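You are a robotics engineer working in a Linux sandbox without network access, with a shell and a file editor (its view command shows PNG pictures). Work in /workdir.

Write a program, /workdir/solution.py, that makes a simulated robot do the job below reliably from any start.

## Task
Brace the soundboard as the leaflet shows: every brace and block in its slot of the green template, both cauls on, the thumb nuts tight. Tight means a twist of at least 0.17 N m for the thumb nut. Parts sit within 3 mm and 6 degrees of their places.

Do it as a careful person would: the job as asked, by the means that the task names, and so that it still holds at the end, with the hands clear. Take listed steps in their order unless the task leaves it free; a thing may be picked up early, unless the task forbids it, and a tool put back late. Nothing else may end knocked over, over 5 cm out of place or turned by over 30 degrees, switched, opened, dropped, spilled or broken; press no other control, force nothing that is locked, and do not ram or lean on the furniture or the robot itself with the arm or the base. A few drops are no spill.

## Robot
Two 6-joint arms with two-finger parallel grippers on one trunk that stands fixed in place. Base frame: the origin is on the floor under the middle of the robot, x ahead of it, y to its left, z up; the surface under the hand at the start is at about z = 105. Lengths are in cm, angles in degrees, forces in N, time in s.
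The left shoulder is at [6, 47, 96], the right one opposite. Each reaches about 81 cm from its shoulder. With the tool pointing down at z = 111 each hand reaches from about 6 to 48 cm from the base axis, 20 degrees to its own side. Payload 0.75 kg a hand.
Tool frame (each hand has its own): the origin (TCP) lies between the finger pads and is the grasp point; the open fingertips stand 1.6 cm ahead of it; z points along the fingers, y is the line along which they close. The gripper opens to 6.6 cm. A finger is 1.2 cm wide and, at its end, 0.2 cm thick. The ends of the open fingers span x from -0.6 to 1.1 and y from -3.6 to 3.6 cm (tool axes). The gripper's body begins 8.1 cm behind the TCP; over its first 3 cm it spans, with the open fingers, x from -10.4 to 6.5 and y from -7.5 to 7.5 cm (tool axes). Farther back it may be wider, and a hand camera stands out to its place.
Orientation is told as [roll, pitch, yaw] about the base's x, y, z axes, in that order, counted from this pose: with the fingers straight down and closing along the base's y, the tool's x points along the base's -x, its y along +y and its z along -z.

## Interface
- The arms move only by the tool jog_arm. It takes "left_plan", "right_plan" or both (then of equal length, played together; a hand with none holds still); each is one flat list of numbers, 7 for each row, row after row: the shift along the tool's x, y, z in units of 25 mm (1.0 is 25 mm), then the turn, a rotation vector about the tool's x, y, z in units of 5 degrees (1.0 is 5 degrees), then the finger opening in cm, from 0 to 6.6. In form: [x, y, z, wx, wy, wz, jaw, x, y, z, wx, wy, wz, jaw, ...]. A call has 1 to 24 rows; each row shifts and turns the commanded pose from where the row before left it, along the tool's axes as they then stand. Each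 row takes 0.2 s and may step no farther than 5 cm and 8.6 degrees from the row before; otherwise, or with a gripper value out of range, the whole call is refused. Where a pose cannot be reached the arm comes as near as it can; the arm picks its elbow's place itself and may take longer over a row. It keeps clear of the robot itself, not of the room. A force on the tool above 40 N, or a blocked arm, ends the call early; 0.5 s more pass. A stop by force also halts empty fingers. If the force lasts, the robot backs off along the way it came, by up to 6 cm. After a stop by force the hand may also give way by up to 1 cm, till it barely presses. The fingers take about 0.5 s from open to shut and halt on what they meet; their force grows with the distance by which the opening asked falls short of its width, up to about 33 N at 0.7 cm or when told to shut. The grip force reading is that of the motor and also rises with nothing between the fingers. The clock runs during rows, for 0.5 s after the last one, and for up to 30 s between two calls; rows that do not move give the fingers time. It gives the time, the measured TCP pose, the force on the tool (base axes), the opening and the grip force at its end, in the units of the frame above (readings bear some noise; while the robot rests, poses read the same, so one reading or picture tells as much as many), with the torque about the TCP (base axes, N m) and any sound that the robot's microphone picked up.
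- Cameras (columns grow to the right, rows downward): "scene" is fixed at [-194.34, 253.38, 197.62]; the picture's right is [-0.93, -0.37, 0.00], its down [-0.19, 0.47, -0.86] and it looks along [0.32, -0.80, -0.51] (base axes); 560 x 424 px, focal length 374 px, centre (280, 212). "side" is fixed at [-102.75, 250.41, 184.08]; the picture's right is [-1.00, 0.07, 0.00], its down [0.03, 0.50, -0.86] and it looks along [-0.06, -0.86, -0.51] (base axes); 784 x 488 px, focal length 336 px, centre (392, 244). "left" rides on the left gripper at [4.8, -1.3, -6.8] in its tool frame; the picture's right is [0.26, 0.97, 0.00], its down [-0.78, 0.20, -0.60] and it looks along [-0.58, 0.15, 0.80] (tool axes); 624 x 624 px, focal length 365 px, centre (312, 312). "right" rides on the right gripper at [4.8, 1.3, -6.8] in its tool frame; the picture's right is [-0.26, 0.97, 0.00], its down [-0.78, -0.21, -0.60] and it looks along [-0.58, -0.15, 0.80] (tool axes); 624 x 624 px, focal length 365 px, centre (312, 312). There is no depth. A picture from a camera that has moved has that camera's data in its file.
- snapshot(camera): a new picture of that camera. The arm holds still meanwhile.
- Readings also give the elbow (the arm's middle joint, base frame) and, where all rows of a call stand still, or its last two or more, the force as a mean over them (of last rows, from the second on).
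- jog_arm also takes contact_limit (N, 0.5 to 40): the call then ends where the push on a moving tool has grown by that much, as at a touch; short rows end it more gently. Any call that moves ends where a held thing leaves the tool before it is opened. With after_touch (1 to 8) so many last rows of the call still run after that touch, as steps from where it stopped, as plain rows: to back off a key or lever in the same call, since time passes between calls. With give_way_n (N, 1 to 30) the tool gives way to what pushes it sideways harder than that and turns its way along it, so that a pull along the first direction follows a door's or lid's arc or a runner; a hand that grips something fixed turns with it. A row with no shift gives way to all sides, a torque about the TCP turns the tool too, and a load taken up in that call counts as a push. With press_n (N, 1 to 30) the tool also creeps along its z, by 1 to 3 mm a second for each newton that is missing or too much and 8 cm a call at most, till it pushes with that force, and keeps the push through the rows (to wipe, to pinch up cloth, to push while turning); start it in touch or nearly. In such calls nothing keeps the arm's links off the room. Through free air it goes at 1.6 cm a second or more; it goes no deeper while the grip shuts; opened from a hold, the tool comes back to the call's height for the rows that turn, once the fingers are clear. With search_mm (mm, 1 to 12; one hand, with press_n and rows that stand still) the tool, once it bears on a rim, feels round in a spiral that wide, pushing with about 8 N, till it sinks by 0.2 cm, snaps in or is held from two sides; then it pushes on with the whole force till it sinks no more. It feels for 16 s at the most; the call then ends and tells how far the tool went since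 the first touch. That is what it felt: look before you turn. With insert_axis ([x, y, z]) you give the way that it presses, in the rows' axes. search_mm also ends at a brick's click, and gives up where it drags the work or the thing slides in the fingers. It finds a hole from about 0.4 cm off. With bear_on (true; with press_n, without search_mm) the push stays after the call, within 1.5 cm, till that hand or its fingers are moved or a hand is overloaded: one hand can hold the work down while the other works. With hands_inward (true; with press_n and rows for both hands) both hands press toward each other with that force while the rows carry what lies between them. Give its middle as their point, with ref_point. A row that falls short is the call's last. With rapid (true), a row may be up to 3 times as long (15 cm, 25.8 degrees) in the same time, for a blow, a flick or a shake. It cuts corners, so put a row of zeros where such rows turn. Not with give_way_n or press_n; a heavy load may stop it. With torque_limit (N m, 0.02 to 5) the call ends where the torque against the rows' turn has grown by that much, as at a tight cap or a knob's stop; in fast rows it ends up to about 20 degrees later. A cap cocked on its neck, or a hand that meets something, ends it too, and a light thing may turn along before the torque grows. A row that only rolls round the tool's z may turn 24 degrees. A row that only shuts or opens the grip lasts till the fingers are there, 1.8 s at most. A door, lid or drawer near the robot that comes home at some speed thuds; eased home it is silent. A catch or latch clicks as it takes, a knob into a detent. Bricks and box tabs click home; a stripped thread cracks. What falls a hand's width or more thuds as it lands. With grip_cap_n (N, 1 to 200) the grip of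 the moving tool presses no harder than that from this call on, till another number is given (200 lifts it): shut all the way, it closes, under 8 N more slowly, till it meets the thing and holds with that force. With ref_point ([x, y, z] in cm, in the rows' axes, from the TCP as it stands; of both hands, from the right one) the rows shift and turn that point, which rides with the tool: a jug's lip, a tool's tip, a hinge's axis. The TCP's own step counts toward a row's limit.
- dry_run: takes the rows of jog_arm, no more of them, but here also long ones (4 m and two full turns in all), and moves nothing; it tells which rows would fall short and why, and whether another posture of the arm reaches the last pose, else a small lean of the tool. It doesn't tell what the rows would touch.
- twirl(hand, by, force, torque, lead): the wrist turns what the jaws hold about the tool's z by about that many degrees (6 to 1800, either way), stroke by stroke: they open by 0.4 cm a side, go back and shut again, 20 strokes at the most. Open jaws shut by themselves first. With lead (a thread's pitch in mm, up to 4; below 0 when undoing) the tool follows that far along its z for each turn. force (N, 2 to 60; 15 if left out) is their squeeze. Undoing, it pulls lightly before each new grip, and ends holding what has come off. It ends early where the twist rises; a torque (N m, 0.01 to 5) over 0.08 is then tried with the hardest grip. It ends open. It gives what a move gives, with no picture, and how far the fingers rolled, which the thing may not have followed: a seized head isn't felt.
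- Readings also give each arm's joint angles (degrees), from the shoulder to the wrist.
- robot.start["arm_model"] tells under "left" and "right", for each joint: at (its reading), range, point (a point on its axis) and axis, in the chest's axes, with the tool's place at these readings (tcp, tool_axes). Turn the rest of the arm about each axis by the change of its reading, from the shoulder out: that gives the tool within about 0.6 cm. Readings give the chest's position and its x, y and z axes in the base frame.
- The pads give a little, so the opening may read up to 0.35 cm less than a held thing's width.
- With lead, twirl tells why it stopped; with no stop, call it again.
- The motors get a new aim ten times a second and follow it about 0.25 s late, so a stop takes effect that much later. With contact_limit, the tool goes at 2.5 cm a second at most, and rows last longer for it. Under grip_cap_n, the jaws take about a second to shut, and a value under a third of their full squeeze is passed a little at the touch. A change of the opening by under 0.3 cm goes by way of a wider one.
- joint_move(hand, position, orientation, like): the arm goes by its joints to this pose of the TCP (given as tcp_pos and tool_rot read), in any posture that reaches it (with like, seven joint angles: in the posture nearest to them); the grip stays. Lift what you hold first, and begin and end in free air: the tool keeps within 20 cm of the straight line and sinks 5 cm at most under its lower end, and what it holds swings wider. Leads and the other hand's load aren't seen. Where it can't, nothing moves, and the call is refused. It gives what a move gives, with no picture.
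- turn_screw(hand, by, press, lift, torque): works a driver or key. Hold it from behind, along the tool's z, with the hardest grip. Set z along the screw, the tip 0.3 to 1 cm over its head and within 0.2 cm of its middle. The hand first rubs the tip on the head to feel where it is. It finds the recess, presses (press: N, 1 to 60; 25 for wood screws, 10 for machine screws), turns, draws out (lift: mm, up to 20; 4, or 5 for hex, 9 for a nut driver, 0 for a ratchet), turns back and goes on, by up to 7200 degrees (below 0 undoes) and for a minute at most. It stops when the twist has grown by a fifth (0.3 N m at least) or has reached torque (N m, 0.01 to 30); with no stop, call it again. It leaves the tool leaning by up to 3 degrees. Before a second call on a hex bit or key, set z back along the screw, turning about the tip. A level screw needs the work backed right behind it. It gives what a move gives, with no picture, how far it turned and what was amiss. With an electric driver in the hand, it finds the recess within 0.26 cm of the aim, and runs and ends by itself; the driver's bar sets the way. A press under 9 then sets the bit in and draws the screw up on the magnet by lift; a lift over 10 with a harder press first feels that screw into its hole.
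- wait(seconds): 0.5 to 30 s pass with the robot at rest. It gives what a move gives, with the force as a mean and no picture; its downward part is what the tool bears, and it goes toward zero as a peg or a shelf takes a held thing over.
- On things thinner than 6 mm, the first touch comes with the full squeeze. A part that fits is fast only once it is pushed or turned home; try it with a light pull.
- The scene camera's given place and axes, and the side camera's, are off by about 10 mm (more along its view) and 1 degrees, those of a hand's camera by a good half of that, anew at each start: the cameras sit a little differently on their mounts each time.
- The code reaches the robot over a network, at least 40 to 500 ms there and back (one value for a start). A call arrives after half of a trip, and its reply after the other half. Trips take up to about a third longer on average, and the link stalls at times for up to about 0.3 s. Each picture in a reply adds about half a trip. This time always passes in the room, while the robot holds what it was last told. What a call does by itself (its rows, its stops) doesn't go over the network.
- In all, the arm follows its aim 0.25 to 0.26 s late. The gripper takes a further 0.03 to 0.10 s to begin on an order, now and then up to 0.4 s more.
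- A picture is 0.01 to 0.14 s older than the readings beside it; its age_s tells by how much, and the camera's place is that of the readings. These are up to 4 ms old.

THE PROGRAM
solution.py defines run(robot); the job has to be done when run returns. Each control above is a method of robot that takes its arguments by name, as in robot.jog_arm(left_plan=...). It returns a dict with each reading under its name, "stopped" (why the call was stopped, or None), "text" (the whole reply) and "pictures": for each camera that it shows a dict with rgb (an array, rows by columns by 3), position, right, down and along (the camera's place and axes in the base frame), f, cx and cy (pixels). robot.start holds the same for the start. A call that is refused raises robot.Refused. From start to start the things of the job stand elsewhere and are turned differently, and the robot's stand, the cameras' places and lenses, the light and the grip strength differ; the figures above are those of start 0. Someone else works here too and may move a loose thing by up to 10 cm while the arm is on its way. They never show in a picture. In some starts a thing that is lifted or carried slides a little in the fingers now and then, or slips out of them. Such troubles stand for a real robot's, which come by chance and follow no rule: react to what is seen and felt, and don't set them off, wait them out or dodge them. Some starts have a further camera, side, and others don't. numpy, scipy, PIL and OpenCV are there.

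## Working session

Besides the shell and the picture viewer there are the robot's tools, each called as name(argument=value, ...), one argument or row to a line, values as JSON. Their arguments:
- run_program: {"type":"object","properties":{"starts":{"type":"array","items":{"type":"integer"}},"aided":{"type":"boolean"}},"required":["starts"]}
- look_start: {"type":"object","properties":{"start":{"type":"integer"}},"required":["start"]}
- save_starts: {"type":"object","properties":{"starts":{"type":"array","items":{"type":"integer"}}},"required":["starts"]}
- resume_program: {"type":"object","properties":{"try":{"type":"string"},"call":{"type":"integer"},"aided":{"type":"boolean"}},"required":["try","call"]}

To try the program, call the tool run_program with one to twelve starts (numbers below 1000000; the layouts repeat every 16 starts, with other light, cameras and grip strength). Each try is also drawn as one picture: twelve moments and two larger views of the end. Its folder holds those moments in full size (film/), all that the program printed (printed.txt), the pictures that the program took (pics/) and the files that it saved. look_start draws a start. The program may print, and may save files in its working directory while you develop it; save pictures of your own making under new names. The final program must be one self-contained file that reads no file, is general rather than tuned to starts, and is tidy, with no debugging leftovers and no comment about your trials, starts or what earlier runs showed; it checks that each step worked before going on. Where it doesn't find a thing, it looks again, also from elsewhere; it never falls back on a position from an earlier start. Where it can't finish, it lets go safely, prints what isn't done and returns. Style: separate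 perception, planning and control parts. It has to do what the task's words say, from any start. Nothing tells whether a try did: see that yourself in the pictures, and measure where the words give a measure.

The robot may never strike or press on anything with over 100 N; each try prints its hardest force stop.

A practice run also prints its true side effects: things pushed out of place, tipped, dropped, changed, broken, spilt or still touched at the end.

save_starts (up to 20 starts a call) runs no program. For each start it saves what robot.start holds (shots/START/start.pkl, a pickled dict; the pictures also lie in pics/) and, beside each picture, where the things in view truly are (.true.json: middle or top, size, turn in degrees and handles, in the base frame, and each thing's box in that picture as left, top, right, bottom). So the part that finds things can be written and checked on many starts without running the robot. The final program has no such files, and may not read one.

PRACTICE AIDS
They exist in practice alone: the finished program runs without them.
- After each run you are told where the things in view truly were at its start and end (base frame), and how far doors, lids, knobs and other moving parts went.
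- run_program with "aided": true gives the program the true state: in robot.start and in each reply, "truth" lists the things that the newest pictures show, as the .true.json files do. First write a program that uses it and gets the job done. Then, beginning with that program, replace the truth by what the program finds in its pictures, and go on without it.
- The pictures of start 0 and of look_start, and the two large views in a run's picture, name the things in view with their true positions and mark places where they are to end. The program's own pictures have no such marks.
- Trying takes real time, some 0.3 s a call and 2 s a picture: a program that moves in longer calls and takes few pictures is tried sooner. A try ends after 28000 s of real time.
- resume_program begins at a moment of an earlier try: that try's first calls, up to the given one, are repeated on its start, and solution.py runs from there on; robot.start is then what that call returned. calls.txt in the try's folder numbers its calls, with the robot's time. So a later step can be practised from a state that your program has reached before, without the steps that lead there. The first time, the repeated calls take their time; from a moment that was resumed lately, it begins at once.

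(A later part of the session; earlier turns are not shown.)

```bash
cd /workdir && cat src/g_rig.py src/h_hands.py src/i_job.py
```

```text
# ======================================================================================
# Skills: looking, travelling, picking up and setting down
# ======================================================================================

@dataclass
class Load:
    """A part in a hand, and its pose in the tool's frame."""
    part: Part
    grasp: Grasp
    hold: np.ndarray


def rest_pose(side):
    return tool_pose((30, 40 * SIGN[side], 112), 0, -10)


class Rig:
    """Both arms and what they know of the scene."""

    def __init__(self, robot):
        self.scene = Scene()
        self.calibration = self.scene.calibration
        self.arms = {side: Arm(robot, side, self.calibration) for side in SIDES}
        self.loads = dict.fromkeys(SIDES)

    def other_arm(self, side):
        return arm_solids(self.calibration, other(side), self.arms[other(side)].joints)

    def travel(self, side, goal, jaw=None):
        """Takes the tool, and what it holds, to a pose by a clear route."""
        arm, load = self.arms[side], self.loads[side]
        points = np.vstack([finger_skin(arm.gap)[::3], finger_skin(arm.gap if jaw is None else jaw)[::3], BODY_SKIN]
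                           + ([carry(load.hold, PART_SKIN[load.part.kind])] if load else []))
        relief = self.scene.relief(load and load.part)
        route = plan_route(self.calibration, side, arm.tool, goal, points, relief, self.other_arm(side))
        if route is None and not self.at_rest(other(side)):
            self.rest(other(side))
            route = plan_route(self.calibration, side, arm.tool, goal, points, relief, self.other_arm(side))
        if route is None:
            raise Setback("no clear way")
        if not arm.follow(route + [goal], jaw):
            raise Setback(arm.stopped)
        arm.anchor()

    def at_rest(self, side):
        return np.linalg.norm(self.arms[side].tool[:3, 3] - rest_pose(side)[:3, 3]) < 4

    def rest(self, side):
        if not self.at_rest(side):
            self.travel(side, rest_pose(side))

    def look(self, side):
        """Takes a picture and learns from it where the board is."""
        view, load = self.arms[side].snapshot(), self.loads[side]
        self.scene.locate(view)
        if load:
            load.part.pose = view.tool @ load.hold
        self.scene.learn_board(view, self.other_arm(side))
        return view

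    def glide(self, side, goal):
        """A move high above everything, for when the scene isn't known yet."""
        arm = self.arms[side]
        goal = within_reach(self.calibration, side, goal)
        start, end = (self.calibration.joints_for(side, t)[0] for t in (arm.tool, goal))
        count = len(straight(arm.tool, goal)) + 1
        way = self.calibration.tool(side, np.linspace(start, end, count + 1)[1:])
        heights = np.linspace(arm.tool[2, 3], goal[2, 3], count + 1)[1:]
        arm.follow(list(within_reach(self.calibration, side, shifted(way, UP * (heights - way[:, 2, 3])[:, None]))) + [goal], 6.6)

    def find_board(self):
        scene = self.scene
        for side in SIDES:
            arm = self.arms[side]
            self.glide(side, shifted(arm.tool, UP * max(1, 113 - arm.tool[2, 3])))
            arm.anchor()
        for side in SIDES:
            s = SIGN[side]
            self.glide(other(side), rest_pose(other(side)))
            places = [(38, 14, -30, -10), (44, 8, -50, 5), (34, 24, -20, -5), (30, 4, -15, 0), (48, 20, -60, 10), (28, 30, -45, 10)]
            for x, y, yaw, lean in places:
                self.glide(side, tool_pose((x, s * y, 112), s * yaw, lean))
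                view = self.arms[side].snapshot()
                scene.locate(view)
                scene.learn_tint(view)
                scene.learn_fingers(view)
                scene.learn_board(view)
                if scene.counts[side, "board"] >= 2:
                    break
            else:
                raise Setback("the board isn't to be seen")
            for x, y, z, yaw, lean in ((-9, 8, 97, -75, 20), (-8, 12, 98, 15, -10)):
                self.glide(side, scene.board @ tool_pose((x, s * y, z), s * yaw, lean))
                self.look(side)
            self.glide(side, shifted(self.arms[side].tool, (-8, 8 * s, 112 - self.arms[side].tool[2, 3])))

    def use(self, side):
        """Gets the other arm out of the way."""
        self.rest(other(side))
        return self.arms[side]

    def survey(self, turn=0.0):
        """Looks over both halves of the bench."""
        for side in SIDES[::-1]:
            s = SIGN[side]
            self.use(side)
            for x, y, z, lean in ((-17, 27, 112, -10), (-17, 39, 112, -10), (-17, 50, 112, -10), (-2, 44, 110, 0)):
                goal = self.scene.home @ tool_pose((x, s * y, z), turn, lean)
                self.travel(side, within_reach(self.calibration, side, goal), 6.6)
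                view = self.look(side)
                self.scene.learn_tint(view)
                self.scene.learn_parts(view)

    def nearer_side(self, point):
        return "left" if point[1] > 0 else "right"

    def look_at(self, side, points, near, distance, slant=15.0, across=None):
        """Brings the open hand to where it sees the points, and takes a picture."""
        near = self.use(side).tool if near is None else near
        for goal in plan_looks(self.scene, side, points, near, distance, self.scene.relief(), self.other_arm(side), slant, across)[:4]:
            try:
                self.travel(side, goal, 6.6)
            except Setback:
                if self.arms[side].stopped:
                    raise
                continue
            return self.look(side)
        raise Setback("no place to look from")

    def look_around(self, point, radius, distance, slant=15.0):
        """Notes the loose parts round a point of the bench."""
        ring = point + cylinder(radius, 0, 1, facets=8).corners[::2]
        self.scene.learn_parts(self.look_at(self.nearer_side(point), ring, None, distance, slant))

    def complete_survey(self):
        """Looks more closely at what is still unexplained, as long as parts are missing."""
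        visited = []
        while self.scene.missing() and len(visited) < 8:
            patches = [p for p in self.scene.unexplained() if all(np.linalg.norm(p.mean(axis=0) - v) > 5 for v in visited)]
            if not patches:
                break
            visited.append(patches[0].mean(axis=0))
            radius = np.clip(np.linalg.norm(patches[0] - visited[-1], axis=1).max() + 2, 5, 15)
            say('closer', [k.name for k in self.scene.missing()], f6(visited[-1]), radius)
            self.look_around(visited[-1], radius, 20 + 1.5 * radius)

    def inspect(self, side, part, near, across=None):
        """Measures a loose part from close by."""
        length = part.kind.size[0]
        points = carry(part.pose, part.kind.solid.corners * (1 + 1.5 / length, 1, 1))
        view = self.look_at(side, points, near, max(20, 1.15 * length), 15 if across is None else 35, across)
        if not (part in self.scene.learn_parts(view) if part.on_bench else self.scene.track(view, part)):
            raise Setback(f"the {part.kind.name} isn't where it was")

    def sight_board_anew(self, side):
        """Measures where the board is, after it has been moved."""
        for distance, slant in ((30, 15), (24, 35), (40, 25)):
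            before = self.scene.counts[side, "board"]
            self.look_at(side, carry(self.scene.board, TEMPLATE_RIM[::20] * 0.8 + TEMPLATE_Z * UP), None, distance, slant)
            if self.scene.counts[side, "board"] > before:
                return
        raise Setback("the board isn't to be seen")


IN_PADS = (0, 2, 4)
NUT_RUN = 0.53
LEDGES = {UPPER_CROSS: (1.6, 0.8, SLOT_DEPTH), CAUL: (STUD_TOP_Z - COLLAR_Z,), NUT: (STUD_TOP_Z - COLLAR_Z - CAUL.size[2],)}
SWAYS = {"brace": ((0.25, 0.3, 0), (0.35, 0.3, 0.8), (0.25, 0.2, 0.5), (0.5, 0.45, 1.2)),
         "block": ((0.25, 0.25, 0), (0.35, 0.35, 1.5), (0.2, 0.2, 1), (0.5, 0.5, 2.5)),
         "caul": ((0.25, 0.25, 0), (0.35, 0.3, 0.6), (0.2, 0.2, 0.4), (0.55, 0.4, 1), (0.3, 0.3, 0)),
         "nut": ((0.15, 0.15, 0), (0.22, 0.22, 0), (0.3, 0.3, 0)) * 2}
LAP_SWAYS = ((0.08, 0.08, 0.6), (0.15, 0.15, 1.2), (0.1, 0.2, 2.0), (0.2, 0.1, 1.0))


class Hands(Rig):
    """Takes parts up, sets them down and fits them into their places."""

    def pick(self, side, part, grasp):
        """Takes hold of a part and lifts it a little."""
        arm = self.arms[side]
        rise = UP * (part.kind.size[2] - carry(grasp.tool, (PAD_X, 0, TIP_Z))[2] + 1.8)
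        self.travel(side, shifted(part.pose @ grasp.tool, rise), grasp.opening)
        if not self.scene.track(self.look(side), part):
            raise Setback(f"the {part.kind.name} isn't where it was")
        tool = part.pose @ grasp.tool
        arm.settle(shifted(tool, rise * 0.7), 0.25, 1)
        arm.follow(straight(shifted(tool, rise * 0.7), tool, 0.8))
        arm.settle(tool, 0.15, 2)
        miss = difference(tool, arm.tool)
        if np.linalg.norm(miss[:3]) < 0.5:
            arm.set_jaw(0.0)
        say('  pick miss', f6(miss[:3]), 'gap', arm.gap, 'after', f6(difference(tool, arm.tool)[:3]))
        if not -0.4 < arm.gap - grasp.width < 0.15:
            arm.set_jaw(grasp.opening)
            arm.follow(straight(arm.tool, shifted(tool, rise)))
            raise Setback(f"the fingers missed the {part.kind.name}")
        tip = carry(inverse(part.pose) @ arm.tool, (PAD_X, 0, TIP_Z)) - carry(grasp.tool, (PAD_X, 0, TIP_Z))
        pitch = difference(tool, arm.tool)[4]
        along = grasp.held[:3, :3] @ np.diag([1, 0, 1]) @ grasp.held[:3, :3].T
        held = shifted(grasp.held, along @ tip) @ pose((PAD_X, 0, TIP_Z)) @ pose(rotation=rot(1, pitch)) @ pose((-PAD_X, 0, -TIP_Z))
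        self.loads[side] = Load(part, grasp, inverse(held))
        part.slot = None
        if not arm.follow(straight(arm.tool, shifted(arm.tool, UP * 1.5), 0.75)):
            raise Setback(arm.stopped)

    def check_hold(self, side):
        """Measures how the part sits in the fingers."""
        load, view = self.loads[side], self.look(side)
        kind, guess = load.part.kind, view.tool @ load.hold
        crosswise = abs(load.hold[1, 0]) > 0.7 and kind is not NUT
        in_pads = (1, 2, 3) if crosswise else (0, 1, 2) if kind is NUT else IN_PADS
        spread = np.array([0.04, 0.04, 0.08, 0.4, 0.4, 0.3])
        spread[in_pads[0]] = 0.12
        fit = fit_part(kind, guess, [view], (), range(6), spread)
        found = search_part(kind, guess, view, in_pads, (0.8, 0.5, 0.5 if kind is NUT else 6))
        slid = fit_part(kind, found, [view], (), range(6), spread * 2)
        say('  hold', *[f and '[%s | %.2f]' % (f6(difference(guess, f.pose)), f.agreement) for f in (fit, slid)])
        if slid and slid.agreement > (fit.agreement if fit else 0) + 0.15:
            fit = slid
        if fit and fit.agreement > 0.4:
            load.hold = inverse(view.tool) @ fit.pose

    def bring(self, side, goal, height):
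        """Carries the held part to that height over its goal."""
        self.travel(side, shifted(goal, UP * height) @ inverse(self.loads[side].hold))

    def offset(self, side, goal):
        """The held part's pose against its goal, as the joints tell it."""
        return difference(goal, self.arms[side].tool @ self.loads[side].hold)

    def lower(self, side, goal, top, bottom, sway=(0.0, 0.0, 0.0), rows=20, press=0.0):
        """Lowers the held part over its goal, swaying it along, across and round so that it finds its way in.

        It ends with a straight push, aimed deeper by press. Gives the height at which the part has come to rest.
        """
        beat = 2 * np.pi * np.arange(1, rows + 1)
        along, across, yaw = (size * np.sin(beat / period) for size, period in zip(sway, (9, 4, 6.5)))
        steps = list(pose(np.c_[along, across, np.linspace(top, bottom, rows)], rot(2, yaw)))
        steps += [pose(UP * (bottom - share * press)) for share in (0.5, 1, 1)]
        if not self.arms[side].follow(goal @ np.array(steps) @ inverse(self.loads[side].hold), in_touch=True):
            raise Setback(self.arms[side].stopped)
        say('   lower %.2f'%top, f6(self.offset(side, goal)), self.arms[side].force, live(self, self.loads[side].part))
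        return self.offset(side, goal)[2]

    def release(self, side):
        """Lets go of the held part where it is, and lifts the fingers off it."""
        arm, load = self.arms[side], self.loads[side]
        tool = arm.tool
        load.part.pose = tool @ load.hold
        arm.relax()
        arm.set_jaw(load.grasp.opening)
        self.loads[side] = None
        rise = load.part.kind.size[2] - carry(inverse(load.hold), (PAD_X, 0, TIP_Z))[2] + 1.0
        arm.follow(straight(tool, shifted(tool, UP * rise), 0.8))

    def put_down(self, side, goal):
        """Sets the held part down on a flat surface."""
        part = self.loads[side].part
        self.bring(side, goal, 1.2)
        self.check_hold(side)
        self.lower(side, goal, 1.0, -0.1, rows=4, press=0.2)
        self.release(side)
        part.pose, part.distance = laid_flat(part.pose, goal[2, 3]), np.inf

    def hover(self, side, goal, height):
        """Brings the held part precisely to that height over its goal, from above."""
        arm, held = self.arms[side], inverse(self.loads[side].hold)
        arm.follow([shifted(goal, UP * (height + h)) @ held for h in (0.5, 0.25, 0)])
        arm.learn_lag(0.5)

    def play(self, side, goal, way):
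        """Takes the held part along a way that is given in its goal's frame. Gives the height at which it ends."""
        arm, (poses, pushes) = self.arms[side], way
        tools = goal @ poses @ inverse(self.loads[side].hold)
        arm.follow(list(straight(arm.tool, tools[0], 1.0, 4.0)) + [tools[1]])
        arm.settle(tools[1], 0.15, 2)
        say('   start', f6(difference(tools[1] @ self.loads[side].hold, arm.tool @ self.loads[side].hold)))
        if not arm.follow(tools[2:], pushes=pushes[2:] @ goal[:3, :3].T):
            raise Setback(arm.stopped)
        say('   end', f6(self.offset(side, goal)), arm.force, live(self, self.loads[side].part))
        return self.offset(side, goal)[2]

    def feel_height(self, side, goal, ledge):
        """Touches the held part down beside its slot, to learn exactly how far it stands out of the fingers."""
        load = self.loads[side]
        aside = goal @ pose((0.6 * bool(load.part.kind.notch), 0.6, 0))
        self.arms[side].follow([shifted(aside, UP * (ledge + 0.9)) @ inverse(load.hold)])
        error = self.lower(side, aside, ledge + 0.5, ledge - 0.2, rows=3, press=0.4) - ledge
        if abs(error) < 0.4:
            load.hold = shifted(load.hold, -error * load.hold[:3, 2])

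    def seat(self, side, place):
        """Fits the held part into a place, given in the board's frame. Tells whether it felt it go home."""
        kind = self.loads[side].part.kind
        ledges, home = LEDGES.get(kind, (SLOT_DEPTH,)), NUT_RUN * (kind is NUT)
        self.bring(side, self.scene.board @ place, ledges[0] + 1.2)
        self.check_hold(side)
        goal = self.scene.board @ place
        if ledges[-1] == SLOT_DEPTH:
            self.feel_height(side, goal, ledges[0])
        height, tries = ledges[0], dict.fromkeys(ledges, 0)
        while height > home + (0.13 if ledges[-1] == SLOT_DEPTH else 0.3):
            ledge = min(ledges, key=lambda z: abs(z - height))
            sways = LAP_SWAYS if kind is UPPER_CROSS and ledge == SLOT_DEPTH else SWAYS[kind.family]
            if tries[ledge] == len(sways):
                return False
            if height > ledge - 0.3:
                self.hover(side, goal, ledge + 0.2)
                height = self.lower(side, goal, ledge + 0.05, ledge - 0.4, sways[tries[ledge]], press=0.55)
            else:
                height = self.lower(side, goal, height - 0.3, home - 0.2, (0.12, 0.12, 0), 12, 0.4)
            tries[ledge] += 1
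            self.scene.loosen_board(0.04, 0.1)
        return True

    def drag(self, arm, shift, width):
        """Moves the hand by so much against a load, adding to its aim what it still lacks. Gives how far it got."""
        start = aim = arm.tool
        way = unit(shift)
        for _ in range(10 + int(np.linalg.norm(shift))):
            lack = (shift - arm.tool[:3, 3] + start[:3, 3]) * (1, 1, 0)
            say('   drag', f6(lack), arm.gap, arm.force, board_truth(self))
            if lack @ way < 0.6 or abs(arm.gap - width) > 0.4:
                break
            before, aim = aim, shifted(aim, lack - way * max(0.0, lack @ way - 1.5) - 0.3 * way)
            if not arm.follow(straight(before, aim, 0.5), in_touch=True):
                break
        return (arm.tool[:3, 3] - start[:3, 3]) * (1, 1, 0)

    def slide_board(self, shift):
        """Slides the board over the bench by a caul or a stud."""
        plan = plan_handle(self.scene, shift)
        if plan is None:
            raise Setback("no handle of the board is in reach")
        side, handle, grasp = plan
        arm = self.use(side)
        self.travel(side, shifted(self.scene.board @ handle @ grasp.tool, 5 * UP), grasp.opening)
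        self.look(side)
        tool = self.scene.board @ handle @ grasp.tool
        arm.follow(straight(arm.tool, tool, 1.0))
        arm.settle(tool, 0.2, 2)
        arm.set_jaw(0.0)
        moved = self.drag(arm, shift, grasp.width)
        arm.relax()
        arm.set_jaw(grasp.opening)
        self.scene.loosen_board(0.6, 3.0, shifted(self.scene.board, moved))
        arm.follow(straight(arm.tool, shifted(arm.tool, 5 * UP), 1.0))
        self.sight_board_anew(side)

    def screw_down(self, side, nut):
        """Turns a nut that sits on its stud, stroke by stroke, till it is tight. Tells whether it is."""
        arm, seat = self.use(side), (self.scene.board @ PLACES[nut.slot][1])[:3, 3]
        stroke = plan_stroke(self.calibration, self.scene.relief(nut), side, seat)
        if len(stroke) < 5:
            raise Setback("no room to turn the nut")
        at, turned, height = len(stroke) // 2, 0.0, nut.pose[2, 3] - seat[2]
        self.travel(side, shifted(stroke[at], UP * (height + 2.5)), 3.8)
        self.look(side)
        stroke = shifted(stroke, (self.scene.board @ PLACES[nut.slot][1])[:3, 3] - seat)
        arm.follow([shifted(stroke[at], UP * (height + h)) for h in (1.6, 0.8, 0)])
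        stops = 0
        while turned < 3000 and stops < 2:
            tools = shifted(stroke, UP * max(0.0, height - turned / 3900))
            arm.follow(list(tools[at::-3]) + [tools[0]], 3.8, rapid=True)
            arm.anchor()
            miss = difference(tools[0], arm.tool)
            arm.settle(tools[0], 0.15, 2)
            arm.set_jaw(0.0)
            if abs(arm.gap - 2.38) > 0.25:
                raise Setback("the nut isn't on its stud")
            way = [blend(tools[int(n)], tools[int(np.ceil(n))], n % 1) for n in np.linspace(0, len(tools) - 1, int(len(tools) / 1.6) + 2)[1:]]
            free = arm.follow(way, in_touch=True, torque_limit=0.15)
            at = np.linalg.norm(difference(arm.tool, tools)[:, 3:], axis=1).argmin()
            turned += 5 * at
            stops += not free
            say('  stroke', turned, f6(miss[:3]), '|', f6(carry(arm.tool, (PAD_X, 0, 1.1)) - carry(tools[at], (PAD_X, 0, 1.1))), arm.torque[2], arm.gap, live(self, nut))
            arm.set_jaw(3.8)
        arm.follow(straight(arm.tool, shifted(arm.tool, 3 * UP), 1.0))
        nut.pose = self.scene.board @ PLACES[nut.slot][1]
        self.scene.loosen_board(0.2, 0.5)
        return stops == 2


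# ======================================================================================
# The job
# ======================================================================================

class Job(Hands):
    """Works through the leaflet, looking again and retrying where a step fails."""

    def choose(self, number, shunned):
        """The loose part that is easiest to bring to a place, and the carries that do it."""
        goals = goals_at(self.scene.board, number)
        parts = [p for p in self.scene.parts if p.kind is PLACES[number][0] and not p.placed]
        plans = [(*plan_carries(self.scene, p, goals, shunned), p) for p in parts]
        carries, _, part = min(plans, key=lambda plan: plan[1], default=(None, None, None))
        if carries is None:
            raise Setback(f"no {PLACES[number][0].name} is in reach")
        return part, carries

    def find_notch(self, side, part):
        """Turns a cross brace's frame towards its notch."""
        for _ in range(3):
            if abs(part.notch_votes) < 0.8:
                self.inspect(side, part, None, part.pose[:3, 1] if part.kind is UPPER_CROSS else None)
        say('  votes %.2f' % part.notch_votes)
        if part.notch_votes < 0:
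            part.pose, part.notch_votes = part.pose @ HALF_TURN, -part.notch_votes

    def advance(self, number, shunned):
        """Makes one carry towards filling a place. Tells whether the place is now filled."""
        part, carries = self.choose(number, shunned)
        side = carries[0].side
        self.use(side)
        self.inspect(side, part, part.pose @ carries[0].grasp.tool)
        if part.kind.notch:
            self.find_notch(side, part)
        carries, _ = plan_carries(self.scene, part, goals_at(self.scene.board, number), shunned)
        if carries is None or part.kind is not PLACES[number][0]:
            raise Setback(f"the {part.kind.name} can't be brought to its place")
        first = carries[0]
        say(' carry', part.kind.name, f6(part.centre), '>'.join(c.side[0] + gdesc(c.grasp) for c in carries), 't', clock(self))
        self.use(first.side)
        shunned.append((first.side, first.grasp))
        goal = inverse(self.scene.board) @ first.goal
        self.pick(first.side, part, first.grasp)
        if len(carries) > 1:
            self.put_down(first.side, first.goal)
            shunned.clear()
            return False
        felt = self.seat(first.side, goal)
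        if not felt:
            raise Setback(f"the {part.kind.name} didn't go into its place")
        self.release(first.side)
        part.slot = number
        return self.check_seat(first.side, part, goal)

    def check_seat(self, side, part, place):
        kind = part.kind
        part.pose = shifted(self.scene.board @ place, UP * NUT_RUN * (kind is NUT))
        view = self.look_at(side, part.solid.corners, None, max(16, kind.size[0]), 30)
        goal, others, sunk = part.pose, self.scene.solids(part) + self.scene.studs() * (kind is not NUT), part.slot < len(SLOTS)
        found = search_part(kind, goal, view, (0, 1, 2), (0.3, 0.3, 0.3), others, sunk)
        fit = fit_part(kind, found, [view], others, range(6), (0.3, 0.3, 0.3, 2, 2, 2), sunk=sunk)
        say('  seat', fit and (f6(difference(goal, fit.pose)), f6(fit.errors), '%.2f' % fit.agreement), 'TRUE', true_offset(self, part))
        return True

    def fill(self, number):
        shunned = []
        for _ in range(6):
            if self.advance(number, shunned):
                return True

    def draw_board(self):
        """Draws the board nearer, as far as it rests safely on the bench, so that the arms reach all its places."""
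        self.slide_board(-self.scene.home[:3, 0] * np.clip(-self.scene.bench_limits()[0][0] - FOOT_X - 1.7, 0, 5.4))
```

```bash
cd /workdir && cat dev/core.py dev/x.py dev/lint.py dev/ed.py dev/explib.py dev/seats.py; cat solution.py; cat dev/off.py dev/rv.py dev/t_plan.py
```

```text
import glob as _g
for _f in sorted(_g.glob('/workdir/src/*.py')): exec(compile(open(_f).read(),_f,'exec'))
np.set_printoptions(precision=2,suppress=True,linewidth=170)
"""experiment helpers, exec'd after core"""
import pickle,time,os
from explib import Log
_out=open('notes.txt','a')
def say(*a):
    print(*a,file=_out); _out.flush()
_snap=Arm.snapshot
VIEWS=[]
def _s(self):
    v=_snap(self); VIEWS.append(v); return v
Arm.snapshot=_s
_send=Arm.send
LAG=[]
def _sd(self,commands,**o):
    k=self.command_known; q0=self.joints
    r=_send(self,commands,**o)
    LAG.append((self.side,k and r,self.rising.copy(),q0,self.joints,backward(self.side,self.command)[0],self.aim,self.force,self.gap))
    if self.stopped: say('STOP',self.side,self.stopped)
    elif k and not self.command_known: say('SHORT',self.side,[l[:200] for l in self.robot.last['text'].split('\n') if 'reach' in l or 'touch' in l or 'press' in l or 'sank' in l])
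    return r
Arm.send=_sd
def ncalls(rig): return rig.arms['left'].robot.n
def dump(rig,name):
    sc=rig.scene; c=sc.calibration
    d=dict(before=c.before,cal=(c.values,c.board_guess,c.covariance,[(s.side,s.joints,s.camera,s.covariance,s.on_board) for s in c.sightings]),
      parts=[{**p.__dict__,'kind':p.kind.name} for p in sc.parts],scene={k:v for k,v in sc.__dict__.items() if k not in('calibration','parts')},
      arms={s:{k:v for k,v in a.__dict__.items() if k not in('robot','calibration')} for s,a in rig.arms.items()},lag=LAG,
      views=[(v.side,v.joints,v.gap,v.focal) for v in VIEWS],call=ncalls(rig))
    pickle.dump(d,open(name+'.pkl','wb')); say('DUMP',name,'call',ncalls(rig),'clock',rig.arms['left'].robot.last['clock'])
def restore_scene(sc,d):
    c=sc.calibration; c.values,c.board_guess,c.covariance,S=d['cal']; c.sightings=[Sighting(*s) for s in S]
    K={k.name:k for k in KINDS}; sc.parts=[]
    for p in d['parts']:
        q=Part(K[p['kind']],p['pose']); p.pop('placed',0); q.__dict__.update({**p,'kind':K[p['kind']]}); sc.parts.append(q)
    sc.__dict__.update(d['scene'])
    if 'before' in d: c.before=d['before']
    else: sc.home=sc.board; sc.counts={k:3 for k in sc.counts}
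def restore(rig,f):
    d=pickle.load(open(f,'rb')); restore_scene(rig.scene,d)
    for s,a in rig.arms.items():
        a.__dict__.update(d['arms'][s])
        if a.trim.shape!=(6,): a.trim=np.zeros(6)
    rig.arms['left'].robot.n=d['call']
def f6(a): return ' '.join('%.2f'%x for x in a)
def slot_pose(sc,n):
    k,x,y,yaw=SLOTS[n]; return sc.board@flat_pose(x,y,FLOOR_Z,yaw)
def orient(p):
    if p.notch_votes<0: p.pose=p.pose@HALF_TURN; p.notch_votes*=-1
def truth(rig,part):
    t=[x for x in rig.arms['left'].robot.truth if x['name']==part.kind.name]
    t=min(t,key=lambda x:np.linalg.norm(np.array(x['centre'])-part.centre),default=None)
    return t and (t['centre'],t['yaw'],t['tilt'],t['foot_top_z'])
def clock(rig): return rig.arms['left'].robot.last['clock']
_dump,_restore=dump,restore
def dump(rig,name):
    _dump(rig,name); d=pickle.load(open(name+'.pkl','rb'))
    d['loads']={s:l and (rig.scene.parts.index(l.part),l.grasp.__dict__,l.hold) for s,l in rig.loads.items()}
    pickle.dump(d,open(name+'.pkl','wb'))
def restore(rig,f):
    _restore(rig,f); d=pickle.load(open(f,'rb'))
    for s,l in d.get('loads',{}).items(): rig.loads[s]=l and Load(rig.scene.parts[l[0]],Grasp(**l[1]),l[2])
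def gdesc(g):
    T=g.held; return '(u%.0f l%.0f'%(carry(T,(PAD_X,0,TIP_Z))[0],np.degrees(np.arccos(min(1,-T[2,2]))))+(' r%d'%g.roll if g.roll else '')+')'
def _things(rig): return rig.arms['left'].robot.last.get('truth') or []
def live(rig,part):
    t=[x for x in (rig.arms['left'].robot.truth+_things(rig)) if part.kind.name in x['name']]
    t=min(t[::-1],key=lambda x:np.linalg.norm(np.array(x['centre'])-part.centre),default=None)
    return t and (t['centre'],t['yaw'],t['tilt'])
def true_offset(rig,part):
    T=rig.arms['left'].robot.truth; b=[x for x in T if 'board' in x['name']]; t=[x for x in T if part.kind.name in x['name']]
    if not t: return None
    t=min(t,key=lambda x:np.linalg.norm(np.array(x['centre'])-part.centre))
    s='foot %.1f tilt %d'%(t['foot_top_z'][0],t['tilt'])
    return s
def board_truth(rig):
    b=[x for x in _things(rig) if 'board' in x['name']]
    return b and (b[0]['centre'],b[0]['yaw'],b[0]['foot_top_z'][0])
def live(rig,part):
    T=rig.arms['left'].robot.truth; l=[x for x in rig.loads.values() if x and x.part is part]
    c=carry([rig.arms[s].tool@x.hold for s,x in rig.loads.items() if x and x.part is part][0],(0,0,part.kind.size[2]/2)) if l else part.centre
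    t=[x for x in _things(rig) if part.kind.name in x['name']]
    t=min(t,key=lambda x:np.linalg.norm(np.array(x['centre'])-c),default=None)
    return t and np.linalg.norm(np.array(t['centre'])-c)<4 and 'T %.1f/%d'%(t['foot_top_z'][0],t['tilt'])
def full(rig,name):
    t=[x for x in _things(rig) if name in x['name']]
    return t and '%s y%d t%d %s'%(t[0]['centre'],t[0]['yaw'],t[0]['tilt'],t[0]['foot_top_z'])
def seen(rig,side,goal):
    l=rig.loads[side]; v=rig.look(side); k=l.part.kind; g=v.tool@l.hold
    f=search_part(k,g,v,IN_PADS,(.5,.4,4),sunk=True); f=fit_part(k,f,[v],(),range(6),np.array([.3,.04,.15,.4,2,.3]),sunk=True)
    return f and f6(difference(goal,f.pose))+' a%.2f'%f.agreement
"""undefined and unused global names in solution.py (after exec)"""
import runpy,os,builtins,dis,types,sys
os.chdir('/workdir/tmp'); g=runpy.run_path('/workdir/solution.py'); seen=set(); used=set(); attrs=set()
def walk(c):
    for i in dis.get_instructions(c):
        if i.opname in('LOAD_GLOBAL',):
            used.add(i.argval)
            if i.argval not in g and not hasattr(builtins,i.argval): print('UNDEFINED',i.argval,c.co_name)
        if i.opname=='LOAD_NAME': used.add(i.argval)
        if i.opname in('LOAD_ATTR','LOAD_METHOD'): attrs.add(i.argval)
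    for k in c.co_consts:
        if isinstance(k,types.CodeType): walk(k)
import glob
for f in sorted(glob.glob('/workdir/src/*.py'))+['/workdir/solution.py']: walk(compile(open(f).read(),f,'exec'))
import re
src=''.join(open(f).read() for f in sorted(glob.glob('/workdir/src/*.py')))
defs=set(re.findall(r'def (\w+)',src))|set(re.findall(r'self\.(\w+)(?:, [\w., ]+)? = ',src))|set(re.findall(r', self\.(\w+)',src))|set(re.findall(r'^    (\w+)(?::| =)',src,re.M))
for a in set(re.findall(r'(?:self|arm|scene)\.(\w+)',src)):
    if a not in defs: print('NO ATTR',a)
if len(sys.argv)>1: print('unused',[n for n in re.findall(r'^\s*def (\w+)',src,re.M)+re.findall(r'^([A-Z_]+)\b',src,re.M) if n not in used and n not in attrs and n[:2]!='__'])
print('ok')
"""rep(file letter, old, new): exactly one match. cut(letter, from, to, new): replaces the span"""
import glob
def _p(f): return glob.glob('/workdir/src/%s_*.py'%f)[0]
def rep(f,old,new,n=1):
    s=open(_p(f)).read(); assert s.count(old)==n,(f,s.count(old),old[:70]); open(_p(f),'w').write(s.replace(old,new))
def cut(f,a,b,new):
    s=open(_p(f)).read(); assert s.count(a)==1,(f,s.count(a),a); i=s.index(a); j=len(s) if b is None else s.index(b,i+1); open(_p(f),'w').write(s[:i]+new+s[j:])
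import numpy as np, pickle, time
from kin import *
class Log:
    def __init__(s,robot):
        s.n=0; s.r=robot; s.Refused=robot.Refused; s.start=robot.start; s.last=robot.start; s.f=open('log.pkl','wb'); s.put('start',{},robot.start); s.t0=time.time()
    def put(s,n,k,a):
        b=dict(a); b.pop('text',None) if n=='snapshot' else None
        b['pictures']={c:{x:y for x,y in p.items() if x!='rgb'} for c,p in a.get('pictures',{}).items()}
        pickle.dump((n,k,b),s.f); s.f.flush()
    def __getattr__(s,n):
        def f(**k):
            s.n+=1; a=getattr(s.r,n)(**k); s.put(n,k,a)
            if 'clock' in a: s.last=a
            if n=='snapshot': s.truth=a.get('truth') or []
            return a
        return f
class Arm:
    def __init__(s,robot,side):
        s.r=robot; s.side=side; s.jaw=6.6; s.sync()
    def get(s,k): return s.r.last[s.side+'_'+k]
    def sync(s): s.p=np.array(s.get('tcp_pos')); s.R=rpy(s.get('tool_rot'))
    def rows(s,p,R,jaw=None,step=2.5,ang=6):
        if jaw is not None: s.jaw=jaw
        rv=Rot.from_matrix(s.R.T@R).as_rotvec(degrees=True)
        n=int(max(1,np.ceil(np.linalg.norm(p-s.p)/step),np.ceil(np.linalg.norm(rv)/ang)))
        d=(p-s.p)/n; out=[]
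        for i in range(n):
            out.append(list(s.R.T@d/2.5)+list(rv/n/5)+[s.jaw])
            s.R=s.R@Rot.from_rotvec(rv/n,degrees=True).as_matrix(); s.p=s.p+d
        return out
    def go(s,p,r,jaw=None,step=2.5,ang=6,hold=0,quiet=False,**k):
        R=rpy(r) if np.shape(r)==(3,) else r
        p=np.array(p,float)
        if ik(s.side,p,R) is None: print('UNREACHABLE',p,r)
        rows=s.rows(p,R,jaw,step,ang)+[[0]*6+[s.jaw]]*hold
        while rows:
            a=s.r.jog_arm(**{s.side+'_plan':[float(x) for r_ in rows[:24] for x in r_]},**k); rows=rows[24:]
            if a['stopped']: break
        if not quiet: print('GO',s.side,p.round(2),to_rpy(R).round(1),'->',s.get('tcp_pos'),s.get('tool_rot'),'F',s.get('force'),'q',s.get('joint angles'),'gap',s.get('finger_gap'),s.get('grasp_force'),a['stopped'],a['clock'])
        return a
    def snap(s): return s.r.snapshot(camera=s.side)
def pose(yaw,pitch,roll=0):
    return rz(yaw)@ry(pitch)@rx(roll)@R0
import sys,re
for d in sys.argv[1:]:
    print('==',d); o=''
    for l in open('/workdir/runs/'+d+'/notes.txt'):
        l=l.rstrip()
        if l.startswith(' carry') or l.startswith('SET') or l.startswith('ST') or l.startswith('SH') or l.startswith('missing') or l.startswith('board'): print(l[:90])
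        elif l.startswith('  try'): o=l
        elif l.startswith('   start'): o+=' |'+' '.join(l.split()[1:4])
        elif l.startswith('   end'): print(o,'|',re.sub(r'\[.*\]','',l[7:]))
        elif l.startswith('  seat'): print('  seat',l[l.index('TRUE'):])
import sys; sys.path.insert(0,'/workdir/dev')
exec(open('/workdir/dev/core.py').read()); exec(open('/workdir/dev/x.py').read())
class J(Job):
    def seat(self,side,place):
        arm=self.arms[side]; load=self.loads[side]
        self.bring(side,self.scene.board@place,2.8); self.check_hold(side); goal=self.scene.board@place
        def go(tag,keys,pic=False):
            P,F=tilted_way(keyed(keys),(2.25,0,.8))
            arm.follow(goal@P@inverse(load.hold),in_touch=True,pushes=F@goal[:3,:3].T)
            say(tag,f6(self.offset(side,goal)),arm.force,full(self,'upper'),seen(self,side,goal) if pic else '')
        def wig(tag,z,N,H,n=2,yaw=0,pic=False):
            ks=[(0,0,0,z,0,0,0,0,0,-N)]
            for i in range(n): ks+=[(2,0,0,z,0,0,yaw,H,0,-N),(2,0,0,z,0,0,0,0,H,-N),(2,0,0,z,0,0,-yaw,-H,0,-N),(2,0,0,z,0,0,0,0,-H,-N)]
            go(tag,ks+[(2,0,0,z,0,0,0,0,0,-N)],pic)
        self.hover(side,goal,1.9); say('hover',f6(self.offset(side,goal)),full(self,'upper'),seen(self,side,goal))
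        self.lower(side,goal,1.65,1.2,(.25,.3,0)); say(full(self,'upper'))
        self.lower(side,goal,1.2,.95,(.1,.1,0),8); say(full(self,'upper'),seen(self,side,goal))
        self.lower(side,goal,.95,.4,(.25,.3,0)); say(full(self,'upper'),seen(self,side,goal))
        wig('w1',.4,1,.5); wig('w2',.3,2,1,pic=True); wig('w3',.1,4,1.5,pic=True); wig('w4',0,8,2,yaw=1,pic=True); wig('w5',0,12,2.5,yaw=1,pic=True)
        dump(self,'held'); self.release(side); self.look(side); say('released',full(self,'upper'),full(self,'lower'),board_truth(self))
        raise Setback('done')
def run(robot):
    r=Log(robot); rig=J(r); sc=rig.scene; restore(rig,'/workdir/runs/023_start0/p0.pkl')
    try: rig.fill(1)
    except Setback as e: say('SETBACK',e)
import sys,time
from logs import *
exec(open('/workdir/dev/core.py').read())
def mkview(side,p,last):
    p=dict(p); p['rgb']=rgb(p)
    cam=pose(np.array(p['position']),Rotation.from_matrix(np.array([p['right'],p['down'],p['along']]).T).as_matrix())
    return View(side,p,backward(side,cam@inverse(camera_mount(side)))[0],last[side+'_finger_gap'])
def calibrate(d,order=None,verbose=True):
    S=shots(d); cal=Calibration(); first=True; V=[]; nf={s:0 for s in SIDES}; o=[]
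    for i in order or range(len(S)):
        side,p,last,tr=S[i]; v=mkview(side,p,last); V.append(v); v.i=i
        v.locate(cal.camera(side,v.joints),cal.mount(side))
        f=None
        if v.gap>1.4 and (nf[side]<4 or v.gap<6):
            f=sight_fingers(v,cal.mount(side),nf[side]==0)
            if f: cal.add(f); nf[side]+=1
            v.locate(cal.camera(side,v.joints),cal.mount(side))
        if first:
            b=spot_board(v); first=b is None
            if first: continue
            cal.board_guess=b
        prior=cal.camera_prior(side,v.joints); sd=np.sqrt(np.diag(np.linalg.inv(prior)))
        s=sight_board(v,cal.board(),[],[],prior,sd[3:].max()>.5)
        if s:
            e=difference(inverse(cal.board())@v.camera,s.camera); cal.add(s); o.append('%d:%.2f/%.2f'%(i,np.linalg.norm(e[:3]),np.linalg.norm(e[3:])))
        else: o.append('%d:-'%i)
    for v in V: v.locate(cal.camera(v.side,v.joints),cal.mount(v.side))
    if verbose:
        print(d[-12:],' '.join(o),nf); b=cal.board(); print('  board',b[:2,3],round(yaw_of(b),2),'rms',np.sqrt(np.mean((cal.left*2.5)**2)).round(2))
        if verbose>1:
            for s in SIDES: print('  ',cal.errors(s))
    return cal,V
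import pickle,os
LAY=pickle.load(open('/workdir/dev/layouts.pkl','rb'))
def rund(s): return '../runs/%s_start%d'%('004' if s<8 else '007',s)
def survey(s):
    f='../tmp/cal%d.pkl'%s
    if not os.path.exists(f):
        cal,V=calibrate(rund(s),[3,4,2,9,10,8,0,1,6,7]); pickle.dump((cal.values,cal.board_guess,cal.covariance),open(f,'wb'))
    cal=Calibration(); cal.values,cal.board_guess,cal.covariance=pickle.load(open(f,'rb'))
    V=[mkview(side,p,last) for side,p,last,tr in shots(rund(s))]
    for v in V: v.locate(cal.camera(v.side,v.joints),cal.mount(v.side))
    return cal,V
def true_parts(s,cal,T=None):
    T=T or LAY[s]; b=[t for t in LAY[s] if t['name']=='bracing board']; c=b[0]['centre'] if b else [50,2]
    M=cal.board()@inverse(flat_pose(c[0],c[1]+.5,0,0)); out=[]
    for t in T:
        k=[k for k in KINDS if k.name in t['name']]
        if k: out.append((k[0],M@flat_pose(*t['centre'][:2],80,t['yaw']+(90 if k[0].family=='block' else 0))))
    return out
def silhouette(v,solid):
    m=np.zeros(v.rgb.shape[:2],'u1'); cv2.fillConvexPoly(m,cv2.convexHull(np.round((v.project(solid.corners)-.5)*8).astype('i4')),1,shift=3); return m
"""views of a finished run, located with a dumped calibration"""
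from off import *
from mont import *
import pickle,glob,os
_c=os.getcwd(); os.chdir('/workdir/tmp'); exec(open('/workdir/dev/x.py').read()); os.chdir(_c)
def run_views(d,pk,which=None):
    sc=Scene(); restore_scene(sc,pickle.load(open(d+'/'+pk+'.pkl','rb')))
    files=sorted(glob.glob(d+'/pics/*.png'),key=lambda f:int(os.path.basename(f).split('_')[0])); snaps=[]; last=None
    for n,k,a in load(d):
        if 'clock' in a: last=a
        if n=='snapshot': snaps.append((k['camera'],dict(a['pictures'][k['camera']]),last))
    V=[]
    for i,((side,p,last),f) in enumerate(zip(snaps,files[-len(snaps):])):
        if which is not None and i not in which and i-len(snaps) not in which: continue
        p['file']=f; v=mkview(side,p,last); sc.locate(v); v.file=f; V.append(v)
    return sc,V
def draw(v,kind,at,im=None,col=(255,0,0),k=1,**kw):
    im=cv2.resize(v.rgb[:,:,::-1],None,fx=k,fy=k,interpolation=cv2.INTER_CUBIC) if im is None else im
    pts=part_edges(v,kind,at,**kw)[0]
    for q in v.project(carry(at,pts)): cv2.circle(im,tuple(np.round(q*k-.5).astype(int)),1,col,-1)
    return im
def crop(im,c,h,k=1):
    x,y=np.round(np.array(c)*k).astype(int); h=int(h*k); im=cv2.copyMakeBorder(im,h,h,h,h,0); x=np.clip(x,0,im.shape[1]-2*h); y=np.clip(y,0,im.shape[0]-2*h)
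    return im[y:y+2*h,x:x+2*h]
from off import *
import sys
def true_scene(s,pull=0):
    sc=Scene(); b=[t for t in LAY[s] if t['name']=='bracing board']; c=b[0]['centre'] if b else [50,2]
    sc.calibration.board_guess=flat_pose(c[0],c[1]+.5,0,0); sc.home=sc.board
    sc.parts=[Part(k,T) for k,T in true_parts(s,sc.calibration)]
    sc.calibration.board_guess=flat_pose(c[0]-pull,c[1]+.5,0,0)
    sc.bench_limits=lambda:(np.array([-21.3,-63]),np.array([38.7,62])); sc.bare[:]=1
    return sc
def gdesc(g):
    T=g.held; return 'u%.0f/l%.0f'%(carry(T,(PAD_X,0,TIP_Z))[0],np.degrees(np.arccos(-T[2,2])))+('/r%d'%g.roll if g.roll else '')
def goals_of(k,G): return [G] if k.notch else [G@flat_pose(0,0,0,a) for a in range(0,360,15 if k is NUT else 180)]
if __name__=='__main__':
  for s in map(int,sys.argv[2:]):
    sc=true_scene(s,float(sys.argv[1])); o=[]; t0=time.time()
    for n,(k,G) in enumerate(PLACES):
        G=sc.board@G
        P=[p for p in sc.parts if p.kind is k and not p.placed]
        if not P: o.append('%d:none'%n); continue
        R=[(*plan_carries(sc,p,goals_of(k,G)),p) for p in P]
        c,cost,p=min(R,key=lambda r:r[1])
        if not c: o.append('%d:FAIL(%.0f,%.0f,%.0f)'%(n,*p.pose[:2,3],yaw_of(p.pose)))
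        elif len(c)>1 or cost>7: o.append('%d:'%n+'>'.join(x.side[0]+(gdesc(x.grasp) if x.grasp.roll or x.grasp.cost>2.5 else '') for x in c))
        p.pose=G; p.slot=n
    st=[max(len(plan_stroke(sc.calibration,sc.relief(p),side,p.pose[:3,3])) for side in SIDES)*5-5 for p in sorted([p for p in sc.parts if p.kind is NUT],key=lambda p:p.slot)]
    print(s,' '.join(o),st,'%.0fs'%(time.time()-t0),flush=True)
```

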